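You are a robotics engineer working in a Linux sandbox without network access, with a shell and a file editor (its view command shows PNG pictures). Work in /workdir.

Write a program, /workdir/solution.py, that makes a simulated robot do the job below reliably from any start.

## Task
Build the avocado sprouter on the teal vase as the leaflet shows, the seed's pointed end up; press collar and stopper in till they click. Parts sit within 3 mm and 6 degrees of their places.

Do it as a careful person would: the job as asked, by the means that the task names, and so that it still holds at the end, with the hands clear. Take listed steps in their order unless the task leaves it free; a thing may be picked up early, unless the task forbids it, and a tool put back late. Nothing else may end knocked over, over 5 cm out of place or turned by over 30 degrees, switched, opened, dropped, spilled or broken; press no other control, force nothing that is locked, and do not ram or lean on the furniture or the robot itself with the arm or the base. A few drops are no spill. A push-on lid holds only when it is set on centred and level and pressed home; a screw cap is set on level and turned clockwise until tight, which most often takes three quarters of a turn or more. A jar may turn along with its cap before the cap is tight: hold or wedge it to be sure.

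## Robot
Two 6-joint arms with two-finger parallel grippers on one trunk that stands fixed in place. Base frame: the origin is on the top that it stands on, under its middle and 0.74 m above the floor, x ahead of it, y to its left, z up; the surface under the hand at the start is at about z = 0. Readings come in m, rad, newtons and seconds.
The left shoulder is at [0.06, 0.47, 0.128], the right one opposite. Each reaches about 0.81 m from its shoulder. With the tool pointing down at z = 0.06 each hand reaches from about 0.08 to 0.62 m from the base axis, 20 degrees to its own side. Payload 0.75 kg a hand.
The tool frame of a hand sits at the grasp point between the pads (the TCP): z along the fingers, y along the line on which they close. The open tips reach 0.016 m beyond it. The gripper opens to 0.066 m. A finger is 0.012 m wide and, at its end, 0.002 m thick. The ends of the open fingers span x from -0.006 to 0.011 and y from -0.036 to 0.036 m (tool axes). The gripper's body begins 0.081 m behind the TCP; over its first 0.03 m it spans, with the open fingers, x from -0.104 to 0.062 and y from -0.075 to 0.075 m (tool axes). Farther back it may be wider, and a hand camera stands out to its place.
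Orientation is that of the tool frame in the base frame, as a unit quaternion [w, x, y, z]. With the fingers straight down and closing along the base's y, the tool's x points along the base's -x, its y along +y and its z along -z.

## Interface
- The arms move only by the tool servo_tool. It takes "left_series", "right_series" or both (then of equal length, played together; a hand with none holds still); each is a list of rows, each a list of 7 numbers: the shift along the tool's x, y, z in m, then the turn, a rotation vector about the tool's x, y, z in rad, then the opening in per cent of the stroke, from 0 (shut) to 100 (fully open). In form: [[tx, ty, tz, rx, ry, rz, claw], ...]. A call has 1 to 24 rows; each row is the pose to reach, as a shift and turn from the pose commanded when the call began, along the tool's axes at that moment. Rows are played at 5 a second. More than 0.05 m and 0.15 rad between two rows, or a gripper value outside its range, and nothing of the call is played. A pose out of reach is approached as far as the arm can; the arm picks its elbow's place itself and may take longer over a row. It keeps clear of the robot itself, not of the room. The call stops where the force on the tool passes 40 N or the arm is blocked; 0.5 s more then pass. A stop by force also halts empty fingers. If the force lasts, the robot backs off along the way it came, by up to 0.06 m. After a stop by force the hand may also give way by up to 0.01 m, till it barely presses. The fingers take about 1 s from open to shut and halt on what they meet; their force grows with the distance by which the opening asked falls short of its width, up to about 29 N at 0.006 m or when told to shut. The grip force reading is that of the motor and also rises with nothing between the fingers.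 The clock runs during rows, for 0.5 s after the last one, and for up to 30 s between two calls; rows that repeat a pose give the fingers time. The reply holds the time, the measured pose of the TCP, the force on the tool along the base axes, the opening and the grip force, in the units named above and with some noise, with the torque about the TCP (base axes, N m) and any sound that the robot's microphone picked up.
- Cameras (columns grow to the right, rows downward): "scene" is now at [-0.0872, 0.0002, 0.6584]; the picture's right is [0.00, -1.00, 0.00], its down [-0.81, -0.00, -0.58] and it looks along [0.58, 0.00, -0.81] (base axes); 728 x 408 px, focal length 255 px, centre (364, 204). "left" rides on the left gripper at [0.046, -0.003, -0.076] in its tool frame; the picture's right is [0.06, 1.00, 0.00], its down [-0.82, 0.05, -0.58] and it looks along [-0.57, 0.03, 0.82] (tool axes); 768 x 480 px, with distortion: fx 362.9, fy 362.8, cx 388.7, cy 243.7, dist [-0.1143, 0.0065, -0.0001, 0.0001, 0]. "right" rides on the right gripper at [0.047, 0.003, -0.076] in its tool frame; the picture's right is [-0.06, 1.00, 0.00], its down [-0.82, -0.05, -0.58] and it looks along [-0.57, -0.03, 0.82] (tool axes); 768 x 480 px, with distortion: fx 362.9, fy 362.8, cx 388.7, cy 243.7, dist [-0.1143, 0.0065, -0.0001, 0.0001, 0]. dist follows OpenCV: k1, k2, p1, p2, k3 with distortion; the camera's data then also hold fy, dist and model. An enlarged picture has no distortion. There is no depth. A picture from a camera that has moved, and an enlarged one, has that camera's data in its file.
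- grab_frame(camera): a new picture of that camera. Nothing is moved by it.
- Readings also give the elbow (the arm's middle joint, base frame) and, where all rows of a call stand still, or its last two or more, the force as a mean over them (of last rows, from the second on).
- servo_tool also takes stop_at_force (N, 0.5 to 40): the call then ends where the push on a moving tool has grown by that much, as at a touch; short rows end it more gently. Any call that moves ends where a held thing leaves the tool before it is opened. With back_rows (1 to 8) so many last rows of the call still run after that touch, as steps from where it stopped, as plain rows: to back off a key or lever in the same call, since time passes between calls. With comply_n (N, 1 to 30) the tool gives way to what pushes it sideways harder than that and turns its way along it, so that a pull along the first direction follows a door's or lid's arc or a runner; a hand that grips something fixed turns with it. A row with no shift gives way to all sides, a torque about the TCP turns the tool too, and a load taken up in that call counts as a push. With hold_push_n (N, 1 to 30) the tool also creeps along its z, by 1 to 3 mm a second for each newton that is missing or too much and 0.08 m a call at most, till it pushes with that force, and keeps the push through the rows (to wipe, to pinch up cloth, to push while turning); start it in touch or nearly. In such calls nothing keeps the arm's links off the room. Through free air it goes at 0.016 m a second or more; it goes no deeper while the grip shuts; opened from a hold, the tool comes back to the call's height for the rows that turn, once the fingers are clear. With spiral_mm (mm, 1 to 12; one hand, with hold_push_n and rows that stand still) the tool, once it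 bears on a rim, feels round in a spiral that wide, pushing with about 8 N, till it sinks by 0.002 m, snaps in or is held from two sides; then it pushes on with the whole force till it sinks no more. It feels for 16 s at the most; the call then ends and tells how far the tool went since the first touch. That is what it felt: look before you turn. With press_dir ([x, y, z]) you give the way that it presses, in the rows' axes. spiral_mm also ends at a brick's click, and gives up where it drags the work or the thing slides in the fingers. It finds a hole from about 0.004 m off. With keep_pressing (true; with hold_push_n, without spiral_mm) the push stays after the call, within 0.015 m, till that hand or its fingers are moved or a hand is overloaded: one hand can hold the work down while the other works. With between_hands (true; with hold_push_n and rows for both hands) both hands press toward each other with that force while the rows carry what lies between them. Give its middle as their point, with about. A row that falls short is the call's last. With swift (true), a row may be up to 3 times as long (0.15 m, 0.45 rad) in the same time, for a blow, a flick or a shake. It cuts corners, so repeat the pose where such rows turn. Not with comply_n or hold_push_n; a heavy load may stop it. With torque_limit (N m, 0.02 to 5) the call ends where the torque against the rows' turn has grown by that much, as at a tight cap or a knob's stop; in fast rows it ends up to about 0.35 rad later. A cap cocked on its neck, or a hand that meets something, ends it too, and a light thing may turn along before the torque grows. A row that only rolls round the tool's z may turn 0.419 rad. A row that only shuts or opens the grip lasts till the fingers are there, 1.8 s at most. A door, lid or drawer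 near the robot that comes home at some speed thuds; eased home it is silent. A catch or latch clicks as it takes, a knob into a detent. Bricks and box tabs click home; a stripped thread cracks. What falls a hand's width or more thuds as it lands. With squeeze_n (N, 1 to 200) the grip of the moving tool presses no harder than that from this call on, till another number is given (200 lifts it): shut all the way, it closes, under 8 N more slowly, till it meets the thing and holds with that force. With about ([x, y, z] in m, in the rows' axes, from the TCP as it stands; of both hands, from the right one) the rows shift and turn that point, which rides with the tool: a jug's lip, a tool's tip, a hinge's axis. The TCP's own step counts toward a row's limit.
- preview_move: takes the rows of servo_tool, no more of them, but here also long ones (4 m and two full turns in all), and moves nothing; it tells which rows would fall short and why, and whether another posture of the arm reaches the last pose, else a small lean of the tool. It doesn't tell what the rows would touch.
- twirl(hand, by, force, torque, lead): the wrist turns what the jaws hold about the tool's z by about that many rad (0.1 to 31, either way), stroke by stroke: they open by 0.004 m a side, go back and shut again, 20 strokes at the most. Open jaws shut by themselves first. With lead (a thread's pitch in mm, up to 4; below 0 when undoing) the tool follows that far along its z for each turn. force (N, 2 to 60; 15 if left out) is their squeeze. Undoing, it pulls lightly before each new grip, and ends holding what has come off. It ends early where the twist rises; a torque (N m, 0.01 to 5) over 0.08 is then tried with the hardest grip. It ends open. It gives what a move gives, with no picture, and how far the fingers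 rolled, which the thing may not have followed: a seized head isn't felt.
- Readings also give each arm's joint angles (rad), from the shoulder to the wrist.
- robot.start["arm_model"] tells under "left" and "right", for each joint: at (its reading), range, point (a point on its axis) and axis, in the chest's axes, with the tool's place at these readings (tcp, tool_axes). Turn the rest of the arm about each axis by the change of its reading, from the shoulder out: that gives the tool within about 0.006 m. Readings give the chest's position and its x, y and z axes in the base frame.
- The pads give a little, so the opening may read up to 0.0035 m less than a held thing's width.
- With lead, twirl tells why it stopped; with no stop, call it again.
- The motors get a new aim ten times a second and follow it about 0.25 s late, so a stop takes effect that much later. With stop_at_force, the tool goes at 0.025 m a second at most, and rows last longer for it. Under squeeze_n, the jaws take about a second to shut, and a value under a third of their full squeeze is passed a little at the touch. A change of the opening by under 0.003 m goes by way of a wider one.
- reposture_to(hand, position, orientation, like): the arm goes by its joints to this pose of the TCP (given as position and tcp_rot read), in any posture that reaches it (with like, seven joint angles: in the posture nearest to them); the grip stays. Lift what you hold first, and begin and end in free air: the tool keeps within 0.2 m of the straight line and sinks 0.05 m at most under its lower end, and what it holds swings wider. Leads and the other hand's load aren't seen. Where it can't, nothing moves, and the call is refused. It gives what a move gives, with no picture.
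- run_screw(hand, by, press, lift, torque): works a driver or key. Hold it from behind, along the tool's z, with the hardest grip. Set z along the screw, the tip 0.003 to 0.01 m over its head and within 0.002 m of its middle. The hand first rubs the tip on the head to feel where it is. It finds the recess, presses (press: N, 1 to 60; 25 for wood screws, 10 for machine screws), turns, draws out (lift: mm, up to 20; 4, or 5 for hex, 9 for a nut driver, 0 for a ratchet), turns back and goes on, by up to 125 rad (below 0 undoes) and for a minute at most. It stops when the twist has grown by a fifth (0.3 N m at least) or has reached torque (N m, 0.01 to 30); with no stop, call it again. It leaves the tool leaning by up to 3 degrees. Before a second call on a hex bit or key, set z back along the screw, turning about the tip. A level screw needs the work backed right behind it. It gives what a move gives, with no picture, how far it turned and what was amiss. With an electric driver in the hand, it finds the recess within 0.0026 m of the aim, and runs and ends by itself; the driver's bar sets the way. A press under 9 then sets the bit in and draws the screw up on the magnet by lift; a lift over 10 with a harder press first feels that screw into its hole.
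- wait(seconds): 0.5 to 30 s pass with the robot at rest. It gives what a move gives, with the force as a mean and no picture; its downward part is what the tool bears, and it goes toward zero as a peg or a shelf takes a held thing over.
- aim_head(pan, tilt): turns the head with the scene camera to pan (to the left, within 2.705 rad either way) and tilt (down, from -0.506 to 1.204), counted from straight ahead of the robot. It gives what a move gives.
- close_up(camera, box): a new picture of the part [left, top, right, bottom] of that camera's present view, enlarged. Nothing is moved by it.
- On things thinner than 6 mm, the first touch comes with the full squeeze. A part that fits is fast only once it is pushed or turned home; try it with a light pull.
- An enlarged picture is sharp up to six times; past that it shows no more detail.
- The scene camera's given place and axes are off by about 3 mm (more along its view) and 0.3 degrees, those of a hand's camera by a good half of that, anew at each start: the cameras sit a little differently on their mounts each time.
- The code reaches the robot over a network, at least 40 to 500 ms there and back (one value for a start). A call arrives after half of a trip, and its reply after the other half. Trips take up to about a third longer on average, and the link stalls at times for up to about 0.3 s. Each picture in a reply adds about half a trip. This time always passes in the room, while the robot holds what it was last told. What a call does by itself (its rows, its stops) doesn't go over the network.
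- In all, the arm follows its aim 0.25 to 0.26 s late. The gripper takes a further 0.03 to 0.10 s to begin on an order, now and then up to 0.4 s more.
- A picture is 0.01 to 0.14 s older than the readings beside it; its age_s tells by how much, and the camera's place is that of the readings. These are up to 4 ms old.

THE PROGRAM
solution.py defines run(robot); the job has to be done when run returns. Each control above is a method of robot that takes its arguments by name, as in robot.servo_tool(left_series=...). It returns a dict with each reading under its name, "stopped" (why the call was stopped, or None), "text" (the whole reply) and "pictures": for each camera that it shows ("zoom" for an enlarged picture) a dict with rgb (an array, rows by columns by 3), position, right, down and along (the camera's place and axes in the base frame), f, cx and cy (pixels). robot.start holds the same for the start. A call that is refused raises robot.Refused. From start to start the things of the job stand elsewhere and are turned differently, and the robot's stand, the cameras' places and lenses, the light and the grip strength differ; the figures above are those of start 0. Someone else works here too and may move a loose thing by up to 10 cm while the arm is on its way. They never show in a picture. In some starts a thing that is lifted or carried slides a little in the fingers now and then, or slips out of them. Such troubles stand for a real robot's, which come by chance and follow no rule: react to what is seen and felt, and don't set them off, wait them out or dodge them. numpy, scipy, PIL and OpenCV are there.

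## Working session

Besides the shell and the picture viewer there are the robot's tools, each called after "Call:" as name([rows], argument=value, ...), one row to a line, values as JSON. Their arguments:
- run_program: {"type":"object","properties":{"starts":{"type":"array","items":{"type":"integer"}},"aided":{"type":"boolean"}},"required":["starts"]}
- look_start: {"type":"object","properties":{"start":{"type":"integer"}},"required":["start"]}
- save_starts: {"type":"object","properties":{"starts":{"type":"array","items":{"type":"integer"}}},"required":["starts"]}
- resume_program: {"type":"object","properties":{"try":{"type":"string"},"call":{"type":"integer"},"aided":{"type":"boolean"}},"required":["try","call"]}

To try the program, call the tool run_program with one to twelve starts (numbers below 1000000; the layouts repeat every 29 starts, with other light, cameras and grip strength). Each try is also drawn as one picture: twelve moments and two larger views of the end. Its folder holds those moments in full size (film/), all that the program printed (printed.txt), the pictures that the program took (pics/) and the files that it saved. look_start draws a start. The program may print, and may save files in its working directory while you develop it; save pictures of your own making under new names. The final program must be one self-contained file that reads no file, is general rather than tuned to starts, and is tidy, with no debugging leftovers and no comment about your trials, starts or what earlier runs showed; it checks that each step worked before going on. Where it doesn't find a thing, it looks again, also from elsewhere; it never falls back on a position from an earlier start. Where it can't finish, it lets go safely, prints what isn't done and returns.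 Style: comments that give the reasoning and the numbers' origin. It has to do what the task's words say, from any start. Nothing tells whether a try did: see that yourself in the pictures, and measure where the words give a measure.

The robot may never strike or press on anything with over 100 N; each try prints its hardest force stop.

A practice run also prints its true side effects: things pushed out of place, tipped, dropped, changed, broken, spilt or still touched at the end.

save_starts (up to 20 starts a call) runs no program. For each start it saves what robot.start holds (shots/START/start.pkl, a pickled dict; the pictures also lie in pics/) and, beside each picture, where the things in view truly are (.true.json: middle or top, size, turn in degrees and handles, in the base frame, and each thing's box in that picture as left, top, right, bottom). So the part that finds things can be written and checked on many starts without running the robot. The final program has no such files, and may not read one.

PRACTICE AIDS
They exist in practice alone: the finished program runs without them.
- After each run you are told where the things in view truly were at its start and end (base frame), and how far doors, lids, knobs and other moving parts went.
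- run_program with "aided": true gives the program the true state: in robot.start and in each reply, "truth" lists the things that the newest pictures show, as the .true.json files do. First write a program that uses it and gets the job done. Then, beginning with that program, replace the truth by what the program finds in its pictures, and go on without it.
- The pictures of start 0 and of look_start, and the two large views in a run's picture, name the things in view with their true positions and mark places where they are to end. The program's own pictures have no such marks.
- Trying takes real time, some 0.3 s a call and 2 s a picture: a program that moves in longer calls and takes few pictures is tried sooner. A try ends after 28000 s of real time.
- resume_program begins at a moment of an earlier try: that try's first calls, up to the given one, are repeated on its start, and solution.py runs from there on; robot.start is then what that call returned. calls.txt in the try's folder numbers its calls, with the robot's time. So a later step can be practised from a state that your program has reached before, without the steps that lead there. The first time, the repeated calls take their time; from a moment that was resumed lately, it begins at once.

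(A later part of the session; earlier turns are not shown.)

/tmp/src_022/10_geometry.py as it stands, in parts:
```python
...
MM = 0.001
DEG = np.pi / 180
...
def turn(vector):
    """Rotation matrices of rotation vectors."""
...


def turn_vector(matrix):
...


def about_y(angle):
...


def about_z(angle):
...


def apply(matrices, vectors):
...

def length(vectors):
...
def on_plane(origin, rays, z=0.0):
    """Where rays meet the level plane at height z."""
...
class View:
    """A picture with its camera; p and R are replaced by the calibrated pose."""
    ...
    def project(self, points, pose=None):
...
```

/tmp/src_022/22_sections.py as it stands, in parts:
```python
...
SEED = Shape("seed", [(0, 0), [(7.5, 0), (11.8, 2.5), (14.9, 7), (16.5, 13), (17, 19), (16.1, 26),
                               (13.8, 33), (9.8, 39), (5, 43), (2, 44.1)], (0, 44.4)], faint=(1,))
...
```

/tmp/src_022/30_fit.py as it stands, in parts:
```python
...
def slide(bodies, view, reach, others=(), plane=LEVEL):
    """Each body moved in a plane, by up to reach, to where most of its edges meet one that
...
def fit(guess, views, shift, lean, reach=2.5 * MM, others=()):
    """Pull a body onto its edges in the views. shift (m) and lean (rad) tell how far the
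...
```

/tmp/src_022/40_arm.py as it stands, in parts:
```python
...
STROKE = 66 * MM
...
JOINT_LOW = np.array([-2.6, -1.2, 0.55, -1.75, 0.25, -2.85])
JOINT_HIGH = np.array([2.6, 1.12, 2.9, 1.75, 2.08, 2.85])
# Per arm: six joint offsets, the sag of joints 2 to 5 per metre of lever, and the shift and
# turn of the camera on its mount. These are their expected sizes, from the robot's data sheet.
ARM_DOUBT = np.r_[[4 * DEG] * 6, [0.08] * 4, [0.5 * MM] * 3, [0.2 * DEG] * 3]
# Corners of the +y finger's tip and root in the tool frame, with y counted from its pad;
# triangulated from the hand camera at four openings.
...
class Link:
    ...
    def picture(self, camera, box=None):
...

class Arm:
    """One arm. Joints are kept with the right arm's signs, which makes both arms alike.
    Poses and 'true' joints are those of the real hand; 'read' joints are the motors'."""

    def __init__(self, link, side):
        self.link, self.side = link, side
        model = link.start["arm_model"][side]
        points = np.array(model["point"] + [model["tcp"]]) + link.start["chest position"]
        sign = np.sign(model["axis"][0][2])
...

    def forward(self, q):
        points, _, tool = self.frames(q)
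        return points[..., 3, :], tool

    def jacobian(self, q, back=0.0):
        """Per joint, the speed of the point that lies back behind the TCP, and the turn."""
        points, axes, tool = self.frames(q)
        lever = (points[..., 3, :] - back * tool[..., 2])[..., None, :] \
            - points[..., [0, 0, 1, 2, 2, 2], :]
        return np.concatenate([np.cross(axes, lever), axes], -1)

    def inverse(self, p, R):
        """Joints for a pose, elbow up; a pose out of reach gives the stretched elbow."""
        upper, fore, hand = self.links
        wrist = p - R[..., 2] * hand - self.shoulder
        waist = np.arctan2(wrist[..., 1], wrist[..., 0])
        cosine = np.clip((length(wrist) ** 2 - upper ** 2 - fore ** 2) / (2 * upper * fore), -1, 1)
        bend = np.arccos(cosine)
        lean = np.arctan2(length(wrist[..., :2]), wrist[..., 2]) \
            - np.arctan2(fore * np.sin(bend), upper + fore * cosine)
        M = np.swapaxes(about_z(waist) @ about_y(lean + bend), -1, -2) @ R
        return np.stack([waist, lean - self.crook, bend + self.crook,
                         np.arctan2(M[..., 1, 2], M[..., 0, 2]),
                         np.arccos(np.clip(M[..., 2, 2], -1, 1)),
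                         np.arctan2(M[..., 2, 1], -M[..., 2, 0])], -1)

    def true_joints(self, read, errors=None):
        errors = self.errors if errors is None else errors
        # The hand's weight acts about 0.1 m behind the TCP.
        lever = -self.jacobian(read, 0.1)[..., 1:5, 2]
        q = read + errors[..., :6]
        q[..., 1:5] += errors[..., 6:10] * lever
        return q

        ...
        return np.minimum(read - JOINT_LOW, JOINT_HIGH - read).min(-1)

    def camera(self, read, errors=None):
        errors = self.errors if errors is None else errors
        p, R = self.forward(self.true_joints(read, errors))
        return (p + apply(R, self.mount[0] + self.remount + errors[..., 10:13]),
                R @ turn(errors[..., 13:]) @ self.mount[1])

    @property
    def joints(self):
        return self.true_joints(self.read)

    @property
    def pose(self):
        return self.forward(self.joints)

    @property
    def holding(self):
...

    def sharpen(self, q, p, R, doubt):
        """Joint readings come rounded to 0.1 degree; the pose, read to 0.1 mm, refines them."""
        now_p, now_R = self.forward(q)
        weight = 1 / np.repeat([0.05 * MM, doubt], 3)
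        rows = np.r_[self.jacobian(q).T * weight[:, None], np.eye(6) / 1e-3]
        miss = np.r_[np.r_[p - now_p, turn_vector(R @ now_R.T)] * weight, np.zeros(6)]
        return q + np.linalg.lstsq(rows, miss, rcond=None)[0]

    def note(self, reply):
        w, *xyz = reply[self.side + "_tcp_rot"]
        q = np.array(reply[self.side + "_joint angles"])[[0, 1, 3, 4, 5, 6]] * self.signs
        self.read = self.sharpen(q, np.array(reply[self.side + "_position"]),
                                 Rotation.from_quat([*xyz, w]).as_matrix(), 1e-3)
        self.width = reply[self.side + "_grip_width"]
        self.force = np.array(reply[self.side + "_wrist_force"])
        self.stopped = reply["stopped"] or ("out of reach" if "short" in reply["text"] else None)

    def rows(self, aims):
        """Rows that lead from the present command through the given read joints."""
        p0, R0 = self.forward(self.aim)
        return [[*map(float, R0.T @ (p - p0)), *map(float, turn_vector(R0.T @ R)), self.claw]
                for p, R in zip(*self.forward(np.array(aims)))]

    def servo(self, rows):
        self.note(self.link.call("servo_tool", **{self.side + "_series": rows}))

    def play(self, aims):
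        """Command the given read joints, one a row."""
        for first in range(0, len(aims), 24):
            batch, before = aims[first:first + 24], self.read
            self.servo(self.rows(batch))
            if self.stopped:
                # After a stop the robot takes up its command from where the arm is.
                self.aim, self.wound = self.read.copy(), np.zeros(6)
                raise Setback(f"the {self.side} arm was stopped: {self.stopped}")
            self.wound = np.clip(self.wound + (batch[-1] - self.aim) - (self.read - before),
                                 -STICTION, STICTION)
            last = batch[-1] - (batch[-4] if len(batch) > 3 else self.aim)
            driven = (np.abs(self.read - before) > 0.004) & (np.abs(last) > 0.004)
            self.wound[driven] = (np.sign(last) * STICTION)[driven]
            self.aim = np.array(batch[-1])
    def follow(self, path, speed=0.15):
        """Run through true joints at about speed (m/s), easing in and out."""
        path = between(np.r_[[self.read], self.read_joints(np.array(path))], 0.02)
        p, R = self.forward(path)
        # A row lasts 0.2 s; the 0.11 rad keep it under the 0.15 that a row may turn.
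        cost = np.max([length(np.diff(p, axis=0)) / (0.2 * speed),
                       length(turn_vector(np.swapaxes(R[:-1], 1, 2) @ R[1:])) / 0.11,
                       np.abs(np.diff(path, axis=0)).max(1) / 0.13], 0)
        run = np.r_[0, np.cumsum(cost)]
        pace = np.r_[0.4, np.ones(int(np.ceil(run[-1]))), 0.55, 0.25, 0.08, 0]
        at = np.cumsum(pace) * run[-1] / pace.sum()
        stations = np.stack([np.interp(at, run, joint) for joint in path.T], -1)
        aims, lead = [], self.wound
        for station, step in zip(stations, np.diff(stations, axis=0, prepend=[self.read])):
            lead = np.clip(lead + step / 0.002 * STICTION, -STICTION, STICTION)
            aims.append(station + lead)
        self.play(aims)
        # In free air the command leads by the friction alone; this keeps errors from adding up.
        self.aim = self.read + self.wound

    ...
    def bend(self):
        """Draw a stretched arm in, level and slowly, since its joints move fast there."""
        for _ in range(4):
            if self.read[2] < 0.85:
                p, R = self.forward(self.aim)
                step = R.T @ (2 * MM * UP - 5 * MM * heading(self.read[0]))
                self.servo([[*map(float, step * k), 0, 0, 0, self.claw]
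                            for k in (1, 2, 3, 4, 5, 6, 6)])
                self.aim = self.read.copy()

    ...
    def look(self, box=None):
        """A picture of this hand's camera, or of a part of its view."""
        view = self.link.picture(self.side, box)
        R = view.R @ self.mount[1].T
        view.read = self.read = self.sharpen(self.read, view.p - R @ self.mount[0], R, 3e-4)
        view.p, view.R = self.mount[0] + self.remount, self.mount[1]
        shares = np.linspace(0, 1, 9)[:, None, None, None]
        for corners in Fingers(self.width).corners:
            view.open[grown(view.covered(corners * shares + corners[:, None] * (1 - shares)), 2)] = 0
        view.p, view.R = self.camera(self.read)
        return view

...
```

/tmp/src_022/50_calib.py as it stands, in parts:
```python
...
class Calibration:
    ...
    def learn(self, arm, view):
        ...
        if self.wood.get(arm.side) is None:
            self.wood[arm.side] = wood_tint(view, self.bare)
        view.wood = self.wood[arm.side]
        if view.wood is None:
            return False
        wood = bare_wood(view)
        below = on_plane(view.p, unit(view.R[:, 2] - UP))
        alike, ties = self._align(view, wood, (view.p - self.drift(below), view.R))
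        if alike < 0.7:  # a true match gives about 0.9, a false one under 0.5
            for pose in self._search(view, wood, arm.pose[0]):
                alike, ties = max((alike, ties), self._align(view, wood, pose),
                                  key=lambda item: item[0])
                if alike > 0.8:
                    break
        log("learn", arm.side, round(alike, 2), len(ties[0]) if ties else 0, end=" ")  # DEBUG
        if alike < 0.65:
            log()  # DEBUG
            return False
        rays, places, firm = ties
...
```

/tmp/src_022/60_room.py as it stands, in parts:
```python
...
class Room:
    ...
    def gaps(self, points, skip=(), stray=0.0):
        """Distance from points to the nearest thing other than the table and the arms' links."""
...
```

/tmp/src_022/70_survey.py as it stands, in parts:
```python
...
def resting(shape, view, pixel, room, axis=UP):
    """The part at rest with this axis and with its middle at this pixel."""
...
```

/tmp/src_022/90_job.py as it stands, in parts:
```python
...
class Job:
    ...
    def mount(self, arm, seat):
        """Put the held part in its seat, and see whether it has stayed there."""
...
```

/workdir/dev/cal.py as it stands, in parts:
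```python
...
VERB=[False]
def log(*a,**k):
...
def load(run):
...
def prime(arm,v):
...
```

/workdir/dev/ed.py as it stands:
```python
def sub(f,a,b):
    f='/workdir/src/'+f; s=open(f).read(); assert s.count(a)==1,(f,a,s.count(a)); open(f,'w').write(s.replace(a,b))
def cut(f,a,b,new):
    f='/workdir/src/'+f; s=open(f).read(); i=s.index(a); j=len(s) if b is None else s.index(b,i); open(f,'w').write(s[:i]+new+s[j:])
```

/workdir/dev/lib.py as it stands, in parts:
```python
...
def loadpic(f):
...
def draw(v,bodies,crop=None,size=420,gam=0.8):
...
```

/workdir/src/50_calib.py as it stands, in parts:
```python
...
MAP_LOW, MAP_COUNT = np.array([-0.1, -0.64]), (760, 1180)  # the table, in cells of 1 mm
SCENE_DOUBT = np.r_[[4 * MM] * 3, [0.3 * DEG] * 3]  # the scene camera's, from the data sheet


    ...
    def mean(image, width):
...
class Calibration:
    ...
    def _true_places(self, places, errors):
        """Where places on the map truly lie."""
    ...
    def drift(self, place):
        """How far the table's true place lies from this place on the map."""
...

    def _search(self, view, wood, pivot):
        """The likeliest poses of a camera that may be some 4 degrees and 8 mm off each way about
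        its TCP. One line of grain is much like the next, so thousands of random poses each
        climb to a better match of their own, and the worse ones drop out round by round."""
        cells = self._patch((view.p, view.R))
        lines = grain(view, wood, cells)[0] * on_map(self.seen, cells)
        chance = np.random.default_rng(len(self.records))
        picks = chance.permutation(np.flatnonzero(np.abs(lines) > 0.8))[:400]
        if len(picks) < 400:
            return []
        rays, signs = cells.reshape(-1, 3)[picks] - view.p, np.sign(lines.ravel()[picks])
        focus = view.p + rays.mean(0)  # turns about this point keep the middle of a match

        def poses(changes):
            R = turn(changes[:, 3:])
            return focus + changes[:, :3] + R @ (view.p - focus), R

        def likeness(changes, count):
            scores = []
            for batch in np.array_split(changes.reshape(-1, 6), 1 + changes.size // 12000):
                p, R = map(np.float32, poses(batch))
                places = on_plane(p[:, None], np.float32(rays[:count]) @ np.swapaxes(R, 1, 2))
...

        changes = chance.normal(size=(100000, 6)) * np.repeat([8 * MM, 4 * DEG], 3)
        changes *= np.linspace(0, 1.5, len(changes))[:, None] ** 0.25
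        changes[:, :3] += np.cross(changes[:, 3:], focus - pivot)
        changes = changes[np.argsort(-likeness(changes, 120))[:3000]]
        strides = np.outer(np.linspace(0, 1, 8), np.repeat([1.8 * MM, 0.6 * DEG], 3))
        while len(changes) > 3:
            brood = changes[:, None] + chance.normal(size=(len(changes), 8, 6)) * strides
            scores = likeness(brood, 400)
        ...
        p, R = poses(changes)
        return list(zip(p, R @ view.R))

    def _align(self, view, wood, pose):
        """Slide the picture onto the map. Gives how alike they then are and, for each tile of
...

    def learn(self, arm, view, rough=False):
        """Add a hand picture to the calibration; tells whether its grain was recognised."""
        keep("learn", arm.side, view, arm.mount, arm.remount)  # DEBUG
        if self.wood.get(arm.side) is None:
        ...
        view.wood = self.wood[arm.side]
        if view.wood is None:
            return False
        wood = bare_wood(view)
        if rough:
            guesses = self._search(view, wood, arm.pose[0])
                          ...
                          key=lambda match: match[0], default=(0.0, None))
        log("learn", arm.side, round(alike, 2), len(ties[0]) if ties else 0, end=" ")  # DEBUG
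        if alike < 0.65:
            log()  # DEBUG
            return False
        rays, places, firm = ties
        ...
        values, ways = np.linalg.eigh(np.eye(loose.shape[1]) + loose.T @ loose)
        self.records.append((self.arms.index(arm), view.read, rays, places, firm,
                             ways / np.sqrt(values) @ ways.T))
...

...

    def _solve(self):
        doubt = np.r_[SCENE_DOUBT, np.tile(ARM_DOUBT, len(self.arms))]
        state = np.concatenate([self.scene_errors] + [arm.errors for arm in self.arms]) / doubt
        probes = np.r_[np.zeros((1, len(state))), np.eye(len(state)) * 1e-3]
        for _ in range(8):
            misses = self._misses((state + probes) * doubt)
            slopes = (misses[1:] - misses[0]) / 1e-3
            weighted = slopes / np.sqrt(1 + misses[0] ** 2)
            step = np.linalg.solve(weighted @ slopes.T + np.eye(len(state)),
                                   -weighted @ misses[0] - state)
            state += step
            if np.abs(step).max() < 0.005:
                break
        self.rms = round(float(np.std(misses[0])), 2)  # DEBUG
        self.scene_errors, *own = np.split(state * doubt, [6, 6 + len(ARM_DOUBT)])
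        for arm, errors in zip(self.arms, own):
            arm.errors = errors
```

```bash
cd /workdir && cat > /tmp/e.py <<'EOF'
exec(open('/workdir/dev/ed.py').read())
f='40_arm.py'
cut(f,'# Per arm: six joint offsets','# Corners of the +y','''# Per arm: the six joints' offsets, the shift and tilt of its foot, and the shift and turn of
# the camera on its mount. These are their usual sizes, which put a hand 2 to 6 degrees off.
ARM_DOUBT = np.repeat([DEG, 3 * DEG, 2.5 * MM, 0.35 * DEG, 1.2 * MM, 0.2 * DEG], 3)
''')
cut(f,'class Arm:','    def forward(self, q):','''class Chain:
    """An arm's links. Joints are kept with the right arm's signs, which makes both arms alike."""

    def __init__(self, start, side):
        model = start["arm_model"][side]
        points = np.array(model["point"] + [model["tcp"]]) + start["chest position"]
        sign = np.sign(model["axis"][0][2])
        self.signs = np.array([sign, 1, 1, sign, 1, sign])
        self.shoulder, self.stand = points[1], np.eye(3)
        self.links = length(np.diff(points[[1, 3, 5, 7]], axis=0))
        upper = about_z(-sign * model["at"][0]) @ (points[3] - points[1])
        self.crook = np.arctan2(upper[0], upper[2]) - model["at"][1]

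    def frames(self, q):
        """Shoulder, elbow, wrist and TCP, the six joint axes and the tool's axes."""
        waist = self.stand @ about_z(q[..., 0])
        forearm = waist @ about_y(q[..., 1] + q[..., 2]) @ about_z(q[..., 3])
        tool = forearm @ about_y(q[..., 4]) @ about_z(q[..., 5])
        elbow = self.shoulder + (waist @ about_y(q[..., 1] + self.crook))[..., 2] * self.links[0]
        wrist = elbow + forearm[..., 2] * self.links[1]
        points = [self.shoulder + 0 * elbow, elbow, wrist, wrist + tool[..., 2] * self.links[2]]
        axes = [waist[..., 2], waist[..., 1], waist[..., 1],
                forearm[..., 2], forearm[..., 1], tool[..., 2]]
        return np.stack(points, -2), np.stack(axes, -2), tool

''')
cut(f,'    def jacobian(self','    def inverse(self','')
sub(f,'wrist = p - R[..., 2] * hand - self.shoulder\n','wrist, R = (p - R[..., 2] * hand - self.shoulder) @ self.stand, self.stand.T @ R\n')
cut(f,'    def true_joints(','    @property\n    def pose','''    def sharpen(self, q, p, R, doubt):
        """Joint readings come rounded to 0.1 degree; the pose, read to 0.1 mm, refines them."""
        points, axes, tool = self.frames(q)
        slopes = np.c_[np.cross(axes, points[3] - points[[0, 0, 1, 2, 2, 2]]), axes]
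        weight = 1 / np.repeat([0.05 * MM, doubt], 3)
        miss = np.r_[np.r_[p - points[3], turn_vector(R @ tool.T)] * weight, np.zeros(6)]
        return q + np.linalg.lstsq(np.r_[(slopes * weight).T, np.eye(6) / 1e-3], miss, rcond=None)[0]


class Arm(Chain):
    """One arm. Its poses and joints are the true ones; the motors' are called read."""

    def __init__(self, link, side):
        super().__init__(link.start, side)
        self.link, self.side = link, side
        self.nominal = Chain(link.start, side)  # as the robot believes it to be
        self.errors = np.zeros(len(ARM_DOUBT))
        self.opening = STROKE
        self.load = None  # the held part, in the tool frame
        self.note(link.start)
        self.aim = self.read.copy()  # the joints last commanded
        self.wound = np.zeros(6)  # how far each command leads its joint
        self.lens = View(link.start["pictures"][side])
        self.mount = None  # the camera's place and axes in the tool frame, as read
        self.remount = np.zeros(3)  # and how far it truly sits from there

    def adopt(self, errors):
        self.errors = errors
        self.shoulder, self.stand = self.nominal.shoulder + errors[6:9], turn(errors[9:12])

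    def camera(self, read, errors=None):
        """The camera's true pose at these readings; either may be a stack of several."""
        offsets, *errors = np.split(self.errors if errors is None else errors, [6, 9, 12, 15], -1)
        (p, R), shoulder = self.nominal.forward(read + offsets), self.nominal.shoulder
        p = p + apply(R, self.mount[0] + self.remount + errors[2])
        return (shoulder + errors[0] + apply(turn(errors[1]), p - shoulder),
                turn(errors[1]) @ R @ turn(errors[3]) @ self.mount[1])

    def read_joints(self, q):
        return q - self.errors[:6]

    def leeway(self, q):
        """How far (rad) the nearest joint is from the end of its range."""
        read = self.read_joints(q)
        return np.minimum(read - JOINT_LOW, JOINT_HIGH - read).min(-1)

    @property
    def joints(self):
        return self.read + self.errors[:6]

''')
cut(f,'''    def sharpen(self, q, p, R, doubt):
        """Joint readings come rounded to 0.1 degree; the pose, read to 0.1 mm, refines them."""
        now_p''','    def note(self','')
sub(f,'''        self.read = self.sharpen(q, np.array(reply[self.side + "_position"]),
                                 Rotation''','''        self.read = self.nominal.sharpen(q, np.array(reply[self.side + "_position"]),
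                                         Rotation''')
sub(f,'p0, R0 = self.forward(self.aim)','p0, R0 = self.nominal.forward(self.aim)')
sub(f,'zip(*self.forward(np.array(aims)))','zip(*self.nominal.forward(np.array(aims)))')
sub(f,'        p, R = self.forward(path)\n','        p, R = self.nominal.forward(path)\n')
sub(f,'p, R = self.forward(self.aim)\n','p, R = self.nominal.forward(self.aim)\n')
sub(f,'view.read = self.read = self.sharpen(','view.read = self.read = self.nominal.sharpen(')
sub('50_calib.py','            arm.errors = errors','            arm.adopt(errors)')
EOF
python3 /tmp/e.py; grep -n "jacobian\|true_joints\|forward(self.read\|\.shoulder" src/*.py
```

```text
src/40_arm.py:80:        self.shoulder, self.stand = points[1], np.eye(3)
src/40_arm.py:90:        elbow = self.shoulder + (waist @ about_y(q[..., 1] + self.crook))[..., 2] * self.links[0]
src/40_arm.py:92:        points = [self.shoulder + 0 * elbow, elbow, wrist, wrist + tool[..., 2] * self.links[2]]
src/40_arm.py:104:        wrist, R = (p - R[..., 2] * hand - self.shoulder) @ self.stand, self.stand.T @ R
src/40_arm.py:144:        self.shoulder, self.stand = self.nominal.shoulder + errors[6:9], turn(errors[9:12])
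src/40_arm.py:149:        (p, R), shoulder = self.nominal.forward(read + offsets), self.nominal.shoulder
src/40_arm.py:300:        view, (p, R) = self.link.picture(self.side, [150, 60, 620, 354]), self.forward(self.read)
src/60_room.py:105:            foot = arm.shoulder * [1, 1, 0]
src/60_room.py:138:        crook = arm.shoulder + (about_z(q[..., :1]) @ about_y(q[..., 1:2]))[..., 2] * arm.links[0]
src/70_survey.py:42:        inward = np.maximum((arm.shoulder[1] - y) * np.sign(arm.shoulder[1]), 0)
src/70_survey.py:43:        free &= np.hypot(np.maximum(x - arm.shoulder[0], 0), inward) > ARM_FOOT + 5 * MM
src/80_scout.py:151:                bearing = np.sign(arm.shoulder[1]) * waist * DEG
src/80_scout.py:152:                q = arm.inverse(arm.shoulder * [1, 1, 0] + heading(bearing) * reach + 0.2 * UP,
src/80_scout.py:167:            bearings = np.sign(arm.shoulder[1]) * np.arange(waist, 11, 5) * DEG
src/80_scout.py:168:            postures = arm.inverse(arm.shoulder * [1, 1, 0] + heading(bearings) * reach + height * UP,
src/85_plan.py:88:    reach = np.max([length((spots - arm.shoulder)[:, :2]) for arm in room.arms], 0)
```

```bash
cd /workdir && cat > /tmp/e.py <<'EOF'
exec(open('/workdir/dev/ed.py').read())
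sub('40_arm.py','''        view, (p, R) = self.link.picture(self.side, [150, 60, 620, 354]), self.forward(self.read)
''','''        view = self.link.picture(self.side, [150, 60, 620, 354])
        p, R = self.nominal.forward(self.read)
''')
f='50_calib.py'
sub(f,'''    def _search(self, view, wood, pivot):
        """The likeliest poses of a camera that may be some 4 degrees and 8 mm off each way about
        its TCP. One line of grain is much like the next, so thousands of random poses each
        climb to a better match of their own, and the worse ones drop out round by round."""
''','''    def _search(self, view, wood, pivot, doubt):
        """The likeliest pose of a camera that is off about its TCP by doubt times 4 degrees and
        8 mm. One line of grain is much like the next, so thousands of random poses each climb
        to a better match of their own, and the worse ones drop out round by round."""
''')
sub(f,'''            return []
        rays, signs''','''            return view.p, view.R
        rays, signs''')
sub(f,'''        changes *= np.linspace(0, 1.5, len(changes))[:, None] ** 0.25
        changes[:, :3] += np.cross(changes[:, 3:], focus - pivot)
''','''        changes *= doubt * np.linspace(0, 1.5, len(changes))[:, None] ** 0.25
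        changes[:, :3] += np.cross(changes[:, 3:], focus - pivot) - self.drift(focus)
''')
sub(f,'while len(changes) > 3:','while len(changes) > 1:')
sub(f,'''        return list(zip(p, R @ view.R))''','''        return p[0], R[0] @ view.R''')
cut(f,'        if rough:','        log("learn"','''        # Three pictures tie an arm down to a few millimetres.
        doubt = 1.0 if self.learnt(arm) < 3 else 0.3
        alike, ties = self._align(view, wood, self._search(view, wood, arm.pose[0], doubt))
''')
sub(f,'''    def learn(self, arm, view, rough=False):
        """Add a hand picture to the calibration; tells whether its grain was recognised."""
''','''    def learnt(self, arm):
        return sum(record.arm is arm for record in self.records)

    def learn(self, arm, view):
        """Add a hand picture to the calibration, if its grain is recognised."""
''')
sub(f,'''        if view.wood is None:
            return False''','''        if view.wood is None:
            return''')
sub(f,'''        if alike < 0.65:
            log()  # DEBUG
            return False''','''        if alike < 0.7:  # a true match gives about 0.9
            log()  # DEBUG
            return''')
cut(f,'        self.records.append(','    def _solve','''        self.records.append(Record(arm, view.read, rays, places, firm,
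                                   ways / np.sqrt(values) @ ways.T))
        # A match that is a whole line off leaves ten times the gaps that a true one does.
        while self.records and max(gaps := self._solve()) > 1.5:
            log("DROP", np.round(gaps, 1), end=" ")  # DEBUG
            del self.records[np.argmax(gaps)]
        p0, R0 = arm.camera(view.read)  # DEBUG
        log("moved", np.round((p0 - view.p) / MM, 1), np.round(turn_vector(R0 @ view.R.T) / DEG, 2), "rms", np.round(gaps[-1], 2), np.round(max(gaps), 2))  # DEBUG

    def _misses(self, errors):
        """Per record and row of errors, the weighted gaps between its rays and their places."""
        own = dict(zip(self.arms, np.split(errors[:, 6:], 2, 1)))
        for arm, read, rays, places, firm, whiten in self.records:
            p, R = arm.camera(read, own[arm])
            gap = on_plane(p[:, None], rays @ np.swapaxes(R, 1, 2)) \\
                - self._true_places(places, errors[:, :6])
            yield apply(firm, gap[..., :2]).reshape(len(errors), -1) @ whiten

''')
cut(f,'    def _solve',None,'''    def _solve(self):
        """Fit all errors to all records; gives the mean gap that is left in each."""
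        doubt = np.r_[SCENE_DOUBT, ARM_DOUBT, ARM_DOUBT]
        state = np.concatenate([self.scene_errors] + [arm.errors for arm in self.arms]) / doubt
        probes = np.r_[np.zeros((1, len(state))), np.eye(len(state)) * 1e-3]
        for _ in range(8):
            parts = list(self._misses((state + probes) * doubt))
            misses = np.concatenate(parts, 1)
            slopes = (misses[1:] - misses[0]) / 1e-3
            weighted = slopes / np.sqrt(1 + misses[0] ** 2)
            step = np.linalg.solve(weighted @ slopes.T + np.eye(len(state)),
                                   -weighted @ misses[0] - state)
            state += step
            if np.abs(step).max() < 0.005:
                break
        self.scene_errors, *own = np.split(state * doubt, [6, 6 + len(ARM_DOUBT)])
        for arm, errors in zip(self.arms, own):
            arm.adopt(errors)
        return [np.sqrt(np.mean(part[0] ** 2)) for part in parts]
''')
sub(f,'''SCENE_DOUBT = np.r_[[4 * MM] * 3, [0.3 * DEG] * 3]  # the scene camera's, from the data sheet
''','''SCENE_DOUBT = np.repeat([3 * MM, 0.3 * DEG], 3)  # the scene camera's, from the data sheet

Record = namedtuple("Record", "arm read rays places firm whiten")
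''')
EOF
python3 /tmp/e.py; cat > dev/c3.py <<'EOF'
exec(open('/workdir/dev/cal.py').read())
VERB[0]=True
for run in sys.argv[1:]:
    r=load(run)
    if r is None: continue
    cal,views=r; print('==',run)
    cal.seen[:, :75]=0; cal.lines*=cal.seen
    for arm,v in views:
        prime(arm,v); t=time.time()
        ok=cal.learn(arm,v)
    print('scene',cal.scene_errors[:3]/MM,cal.scene_errors[3:]/DEG, time.time()-t)
EOF
(python3 dev/c3.py 022_start58 022_start64 022_start48 > /tmp/a.txt &  python3 dev/c3.py 022_start42 022_start65 022_start61 > /tmp/b.txt; wait); cat /tmp/a.txt /tmp/b.txt | cut -c1-120 | grep -v "left"
```

```text
== 022_start58
learn right 0.96 32 moved [ 1.3 -0.1  1.4] [-6.31 -1.38 -0.56] rms 0.14 0.32
learn right 0.93 25 moved [-1.   0.7 -3.3] [-0.63 -0.02 -0.09] rms 0.16 0.31
learn right 0.94 31 moved [-1.6  0.6 -0.1] [-0.11 -0.03 -0.04] rms 0.27 0.31
learn right 0.93 25 moved [ 0.4  0.1 -0.3] [-0.03  0.1  -0.01] rms 0.21 0.31
learn right 0.96 34 moved [-0.1  0.2 -0.3] [-0.   -0.03  0.02] rms 0.15 0.31
learn right 0.9 18 moved [-0.1 -0.1  0.1] [ 0.01 -0.02  0.01] rms 0.22 0.56
learn right 0.89 18 moved [-0.1 -0.  -0. ] [-0.01  0.03  0.01] rms 0.23 0.56
learn right 0.92 24 moved [-0.1 -0.   0. ] [-0.04 -0.01  0.  ] rms 0.18 0.56
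learn right 0.82 16 moved [ 0.2 -0.1 -0. ] [ 0.   -0.01 -0.03] rms 0.25 0.55
scene [ 1.1  -0.73 -2.36] [ 0.09  0.1  -0.22] 1.5250132083892822
== 022_start64
learn right 0.95 34 moved [-3.   2.  -4.6] [ 2.65 -1.96 -0.12] rms 0.15 0.2
learn right 0.95 31 moved [-0.   4.9  0.2] [ 0.07 -0.1   0.13] rms 0.21 0.21
learn right 0.97 40 moved [0.6 0.4 0.3] [0.18 0.18 0.04] rms 0.18 0.21
learn right 0.9 23 moved [ 0.7 -3.5 -0.4] [-0.08 -0.04  0.04] rms 0.73 0.73
learn right 0.92 22 moved [ 1.  -1.7  0.5] [-0.16 -0.17 -0.18] rms 0.7 0.7
learn right 0.77 7 moved [0.6 0.4 0.6] [ 0.14 -0.02 -0.04] rms 0.61 0.75
learn right 0.94 15 moved [-0.5  0.5  0.3] [0.12 0.15 0.08] rms 0.44 0.88
learn right 0.75 14 moved [-0.4  0.3 -0.2] [0.02 0.01 0.01] rms 0.37 0.88
scene [ 3.26 -0.46  3.16] [-0.03  0.18  0.73] 2.191938877105713
== 022_start48
learn right 0.94 27 moved [-0.3  4.5 -2.5] [-3.75 -3.13  2.38] rms 0.22 0.22
learn right 0.95 22 moved [ 2.8 -0.2  1.8] [0.29 0.41 0.01] rms 0.22 0.25
learn right 0.96 26 moved [-0.9  1.  -0.3] [ 0.16  0.18 -0.13] rms 0.21 0.25
learn right 0.94 31 moved [ 0.3 -0.3 -0.2] [-0.03  0.19 -0.01] rms 0.21 0.26
learn right 0.93 21 moved [-0.4 -0.1 -0.2] [-0.01  0.04  0.03] rms 0.18 0.24
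learn right 0.96 18 moved [-0.6 -0.  -0.5] [0.   0.03 0.01] rms 0.23 0.23
learn right 0.87 18 moved [-0.6  0.2 -0.4] [ 0.02  0.02 -0.01] rms 0.27 0.27
learn right 0.89 17 moved [ 0. -0. -0.] [ 0.  0. -0.] rms 0.27 0.27
learn right 0.0 0 
learn right 0.79 17 moved [ 0.5 -0.2  0.3] [-0.04 -0.06 -0.06] rms 0.54 0.54
scene [ 2.01 -2.02  3.86] [ 0.14 -0.03 -0.01] 2.0465714931488037
== 022_start42
learn right 0.95 31 moved [-0.6 -1.   0.9] [ 0.35  0.03 -1.53] rms 0.16 0.4
learn right 0.96 30 moved [-1.3 -0.2 -0.4] [-0.09 -0.07 -0.11] rms 0.21 0.4
learn right 0.97 39 moved [-0.1  1.3 -0.2] [-0.07  0.07  0.03] rms 0.15 0.41
learn right 0.93 31 moved [ 1.8 -0.5 -0.3] [0.05 0.01 0.02] rms 0.21 0.41
learn right 0.93 32 moved [-0.6 -0.2 -0.4] [0.02 0.02 0.05] rms 0.23 0.41
learn right 0.0 0 
learn right 0.97 14 moved [-0.3 -0.3 -0.3] [-0.03  0.01 -0.03] rms 0.24 0.4
learn right 0.96 20 moved [-0.3 -0.1  0.2] [-0.03  0.07 -0.02] rms 0.2 0.4
learn right 0.9 20 moved [-0.3  0.1  0. ] [-0.    0.02  0.04] rms 0.21 0.4
scene [2.03 0.83 0.48] [ 0.01 -0.08 -0.14] 2.463529109954834
== 022_start65
learn right 0.95 31 moved [-2.3  1.7 -3.8] [-2.27 -1.82  4.97] rms 0.27 0.27
learn right 0.95 25 moved [3.  2.3 1.4] [0.22 0.39 0.13] rms 0.25 0.28
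learn right 0.95 31 moved [0.1 0.5 0.2] [0.09 0.07 0.05] rms 0.18 0.28
learn right 0.93 33 moved [ 0.8 -0.2  0. ] [ 0.04 -0.06  0.01] rms 0.18 0.3
learn right 0.95 32 moved [ 0.3 -0.1  0. ] [-0.01 -0.01  0.06] rms 0.18 0.32
learn right 0.96 18 moved [0.1 0.  0.1] [-0.03 -0.    0.02] rms 0.16 0.32
learn right 0.86 25 moved [ 0.   0.1 -0. ] [-0.    0.01 -0.02] rms 0.24 0.33
scene [ 0.56 -1.42  1.23] [-0.43 -0.06  0.34] 2.3916289806365967
== 022_start61
learn right 0.94 33 moved [ 2.   3.7 -4.7] [-1.9  -3.43  1.02] rms 0.19 0.33
learn right 0.95 25 moved [-1.5  6.3  1.8] [0.47 0.45 0.21] rms 0.18 0.33
learn right 0.96 31 moved [ 1.7 -0.8  0.4] [ 0.04 -0.02 -0.  ] rms 0.29 0.33
learn right 0.94 29 moved [-0.8 -0.1  0.7] [ 0.07 -0.09 -0.01] rms 0.28 0.33
learn right 0.96 37 moved [0.3 0.2 0.1] [0.01 0.02 0.07] rms 0.25 0.33
learn right 0.95 14 moved [-0.2  0.1 -0.2] [0.   0.01 0.01] rms 0.32 0.33
scene [ 2.66 -3.88 -0.93] [-0.1  -0.06  0.26] 1.2336773872375488
```

```bash
cd /workdir && grep -vE "nudge|lower|route|^fingers|spot|^    " runs/022_start65/log.txt | cut -c1-170 | sed -n '/^\[129\]/,/^\[152\]/p'; ls runs/022_start65 | grep -E "13[0-9]"; echo; grep -vE "nudge|lower|route|^fingers|spot|^    " runs/022_start64/log.txt | cut -c1-170 | sed -n '/^\[113\]/,/^\[130\]/p'
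```

```text
[129] seed right 3.46 pitch -26 [0.303 0.05  0.124]
  confirm seed look_at 0.3
[134] Setback: the seed is no longer where it was
tray 0.07
  found vase [0.02 0.01 1.  ] | true [0.3, 0.05, 0.056] tilt 0 mine [300.5  49.9  56.1] 1.2
  perched? seed 0.48
  found stopper [ 0. -0.  1.] | true [0.312, -0.115, 0.017] tilt 0 mine [ 315.4 -115.6   16.4] 0.2
  found seed [-0.93  0.36  0.07] | true [0.187, -0.072, 0.022] tilt 0 mine [188.  -73.1  17. ] 86.2
  found dome [-0. -0.  1.] | true [0.228, -0.342, 0.042] tilt 0 mine [ 232.7 -343.4   41.6] 0.2
  confirm vase zoom_on 0.74
  confirm stopper zoom_on 0.86
  confirm seed zoom_on 0.57
  confirm dome zoom_on 0.74
  direct 3.39
[147] seed right 3.39 pitch -26 [0.299 0.05  0.123]
  confirm seed look_at 0.29
[152] Setback: the seed is no longer where it was
dbg_134_gone_look_at.jpg
dbg_134_gone_zoom_on.jpg

[113] seed right 1.15 pitch 18 [0.257 0.069 0.12 ]
  confirm vase zoom_on 0.74
  confirm stopper zoom_on 0.89
  confirm seed zoom_on 0.26
  confirm seed look_at 0.08
[118] Setback: the seed is no longer where it was
tray 0.071
  found vase [0.02 0.   1.  ] | true [0.248, 0.066, 0.056] tilt 0 mine [250.3  67.8  56. ] 1.4
  perched? seed 0.57
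  found stopper [-1.   -0.03 -0.01] | true [0.103, -0.227, 0.013] tilt 90 mine [ 113.  -226.7   12.9] 90.3
  found seed [0.01 0.01 1.  ] | true [0.228, -0.213, 0.027] tilt 0 mine [ 237.4 -209.7   27.3] 0.8
  found dome [-0. -0.  1.] | true [0.119, 0.019, 0.042] tilt 0 mine [123.8  18.8  41.5] 0.3
  confirm vase zoom_on 0.79
  confirm stopper zoom_on 0.9
  confirm seed zoom_on 0.97
  confirm dome zoom_on 0.77
  direct 1.0
[130] seed right 1.0 pitch 18 [0.249 0.068 0.123]
```

```bash
cd /workdir && grep -m6 found runs/022_start64/log.txt;  grep -m1 -B2 "found seed" runs/022_start65/log.txt; grep -B1 "found seed" runs/022_start65/log.txt | tail -8; ls runs/022_start65/dbg_01*; python3 -c "
import cv2,numpy as np,glob
fs=sorted(glob.glob('runs/022_start65/dbg_01*find.jpg'))
ims=[cv2.resize(cv2.imread(f),(400,400)) for f in fs]+[cv2.resize(cv2.imread('runs/022_start65/dbg_134_gone_look_at.jpg'),(400,400))]
while len(ims)%4: ims.append(ims[0]*0)
cv2.imwrite('/tmp/m.png',np.vstack([np.hstack(ims[i:i+4]) for i in range(0,len(ims),4)]))"
```

```text
  found vase [0.02 0.   1.  ] | true [0.248, 0.066, 0.056] tilt 0 mine [246.3  64.1  56.2] 1.1
  found cradle [-0.09 -0.    1.  ] | true [0.111, -0.137, 0.011] tilt 6 mine [ 111.8 -137.9    9.2] 5.4
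  found stopper [-1.   -0.01 -0.01] | true [0.103, -0.227, 0.013] tilt 90 mine [ 102.7 -227.2   12.9] 90.3
  found seed [0.01 0.   1.  ] | true [0.256, -0.267, 0.027] tilt 0 mine [ 254.7 -266.8   27.3] 0.6
  found dome [-0.01 -0.    1.  ] | true [0.119, 0.019, 0.042] tilt 0 mine [119.1  18.1  41.5] 0.4
  found collar [-0. -0.  1.] | true [0.383, -0.219, 0.011] tilt 0 mine [ 382.3 -219.5   10.8] 0.2
  spot seed 0.73
    seed [0.34, 0.33, 0.56, 0.48, 0.45]
  found seed [-0.92  0.39  0.05] | true [0.187, -0.072, 0.022] tilt 0 mine [184.6 -68.   17. ] 87.4
    seed [0.35, 0.4, 0.49, 0.46, 0.48]
  found seed [-0.93  0.36  0.07] | true [0.187, -0.072, 0.022] tilt 0 mine [188.  -73.1  17. ] 86.2
--
    seed [0.35, 0.34, 0.5, 0.47, 0.47]
  found seed [-0.93  0.37  0.06] | true [0.187, -0.072, 0.022] tilt 0 mine [188.  -73.1  17. ] 86.5
--
    seed [0.37, 0.36, 0.48, 0.44, 0.44]
  found seed [-0.93  0.37  0.04] | true [0.187, -0.072, 0.022] tilt 0 mine [188.2 -73.1  17. ] 87.8
runs/022_start65/dbg_012_find.jpg
runs/022_start65/dbg_013_find.jpg
runs/022_start65/dbg_014_find.jpg
runs/022_start65/dbg_015_find.jpg
runs/022_start65/dbg_016_find.jpg
runs/022_start65/dbg_017_find.jpg
```

View /tmp/m.png

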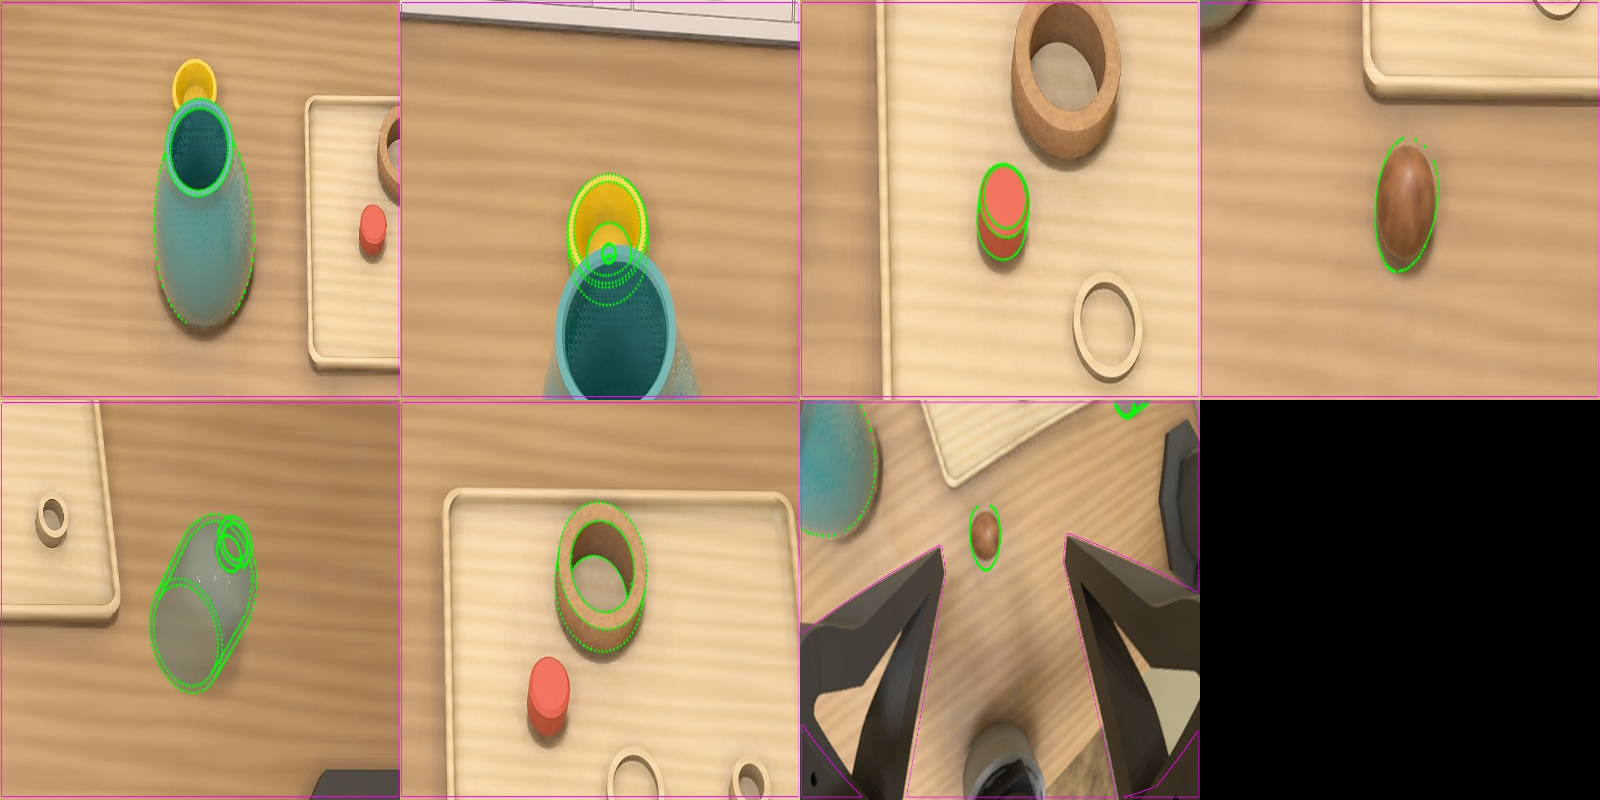

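```bash
cd /workdir && ls runs/022_start65/pics | sed -n 1,40p | tr '\n' ' '; cat > dev/s1.py <<'EOF'
exec(open('/workdir/dev/cal.py').read())
f=sorted(glob.glob('/workdir/runs/022_start65/pics/015*.png'))[0]
v=View(loadpic(f))
class R: 
    def floor(s,p): return 0
pix=v.project(np.array([.1846,-.068,.017]))
g=resting(SEED,v,pix,R())
s,=slide([g],v,25*MM); print(s.p,s.score,g.p)
a=fit(s,[v],np.array([2,2,.7])*MM,np.array([3,3,0])*DEG); b=fit(g,[v],np.array([2,2,.7])*MM,np.array([3,3,0])*DEG); print(a.score,b.score,a.p,b.p)
cv2.imwrite('/tmp/m.png',np.hstack([draw(v,x,(g.middle,.035),gam=1) for x in ([],[s],[a],[b])]))
EOF
python3 dev/s1.py
```

```text
000_left.json 000_left.png 000_right.json 000_right.png 000_scene.json 000_scene.png 007_scene.json 007_scene.png 008_zoom.json 008_zoom.png 009_zoom.json 009_zoom.png 010_zoom.json 010_zoom.png 011_zoom.json 011_zoom.png 012_zoom.json 012_zoom.png 013_zoom.json 013_zoom.png 014_zoom.json 014_zoom.png 016_zoom.json 016_zoom.png 017_zoom.json 017_zoom.png 018_zoom.json 018_zoom.png 019_zoom.json 019_zoom.png 021_zoom.json 021_zoom.png 022_zoom.json 022_zoom.png 023_left.json 023_left.png 026_left.json 026_left.png 029_left.json 029_left.png Traceback (most recent call last):
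  File "/workdir/dev/s1.py", line 2, in <module>
    f=sorted(glob.glob('/workdir/runs/022_start65/pics/015*.png'))[0]
      ~~~~~~~~~~~~~~~~~~~~~~~~~~~~~~~~~~~~~~~~~~~~~~~~~~~~~~~~~~~~^^^
IndexError: list index out of range
```

View /tmp/m.png

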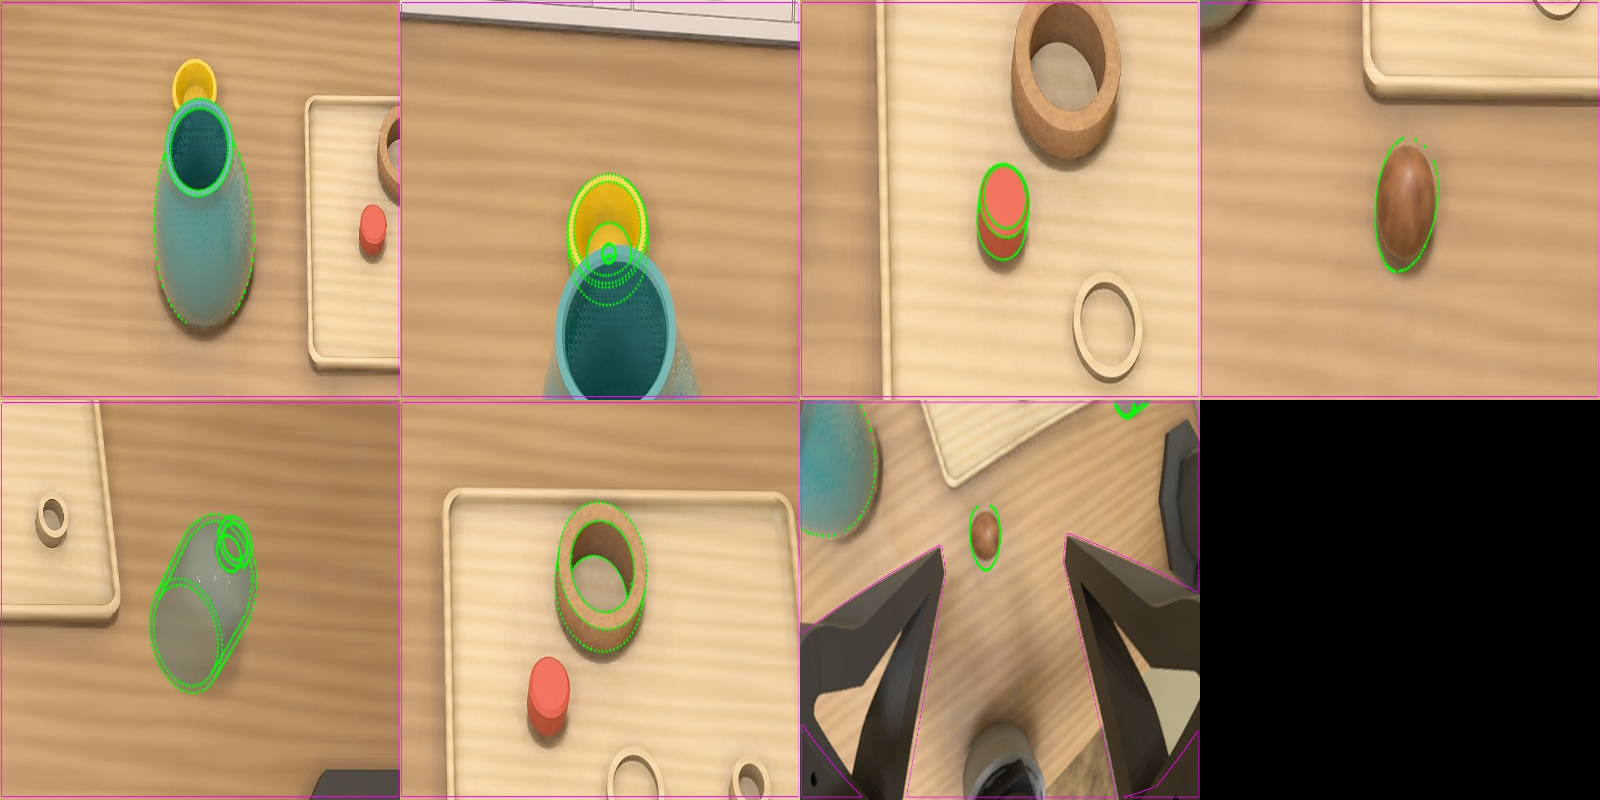

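```bash
cd /workdir && sed -i 's/015\*/018*/' dev/s1.py && python3 dev/s1.py && python3 -c "
import cv2; im=cv2.imread('/tmp/m.png'); cv2.imwrite('/tmp/m2.png',im)"
```

```text
[ 0.18 -0.07 -0.  ] 0.7151336510440905 [ 0.18 -0.07 -0.  ]
0.27788081765174866 0.9696193337440491 [ 0.18 -0.07  0.  ] [ 0.19 -0.07  0.  ]
```

View /tmp/m2.png

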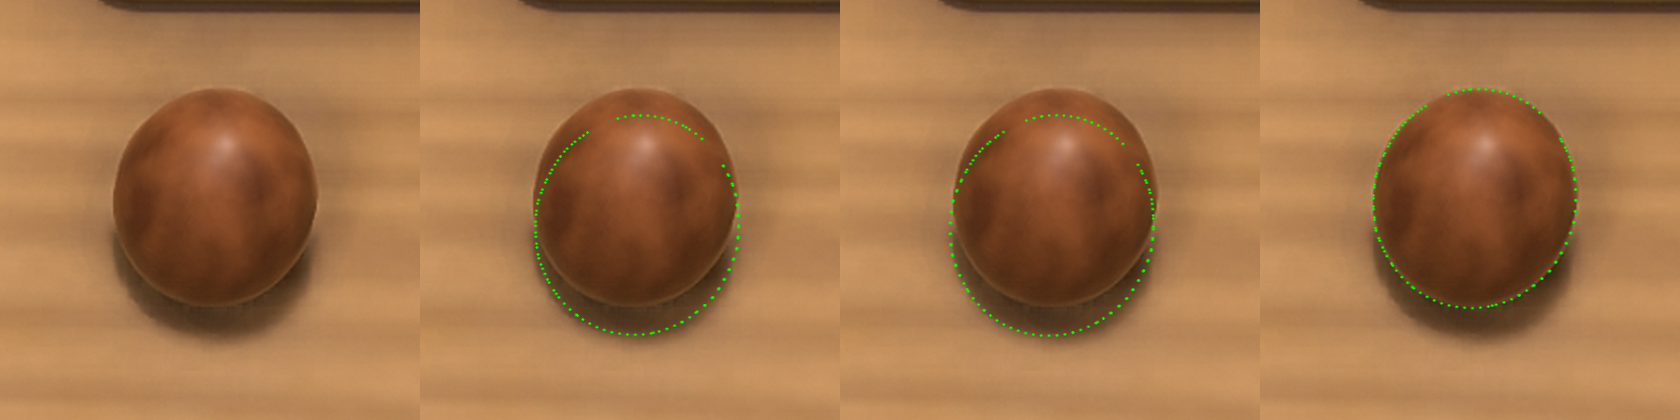

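```bash
cd /workdir && ls runs | tr '\n' ' '; ls runs/022_start65/pics/018*; ls runs/009_start33 runs/009_start33/pics | head -40 | tr '\n' ' '; python3 -c "
import json,glob
print(json.load(open(glob.glob('shots/7/pics/*scene.true.json')[0]))['things'][2])"
```

```text
004_start0 005_start0 006_start0 006_start1 006_start2 007_start1 008_start26 009_start29 009_start30 009_start31 009_start32 009_start33 009_start34 009_start35 009_start36 009_start37 009_start38 010_start31 011_start37 012_start31 013_start31 014_start31 014_start37 015_start32 016_start37 016_start39 017_start37 018_start39 019_start39 020_start39 021_start39 022_start42 022_start48 022_start58 022_start61 022_start64 022_start65 runs/022_start65/pics/018_zoom.json
runs/022_start65/pics/018_zoom.png
runs/009_start33: calls.txt film film.png pics printed.txt solution.py truth.pkl  runs/009_start33/pics: 000_left.json 000_left.png 000_right.json 000_right.png 000_scene.json 000_scene.png 005_scene.json 005_scene.png 006_zoom.json 006_zoom.png 007_zoom.json 007_zoom.png 008_zoom.json 008_zoom.png 009_zoom.json 009_zoom.png {'name': 'avocado seed', 'centre': [0.187, -0.072, 0.022], 'size': [0.033, 0.033, 0.044], 'yaw': 16.0, 'tilt': 0, 'foot_top_z': [0.0, 0.044], 'box': [319, 188, 336, 206]}
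```

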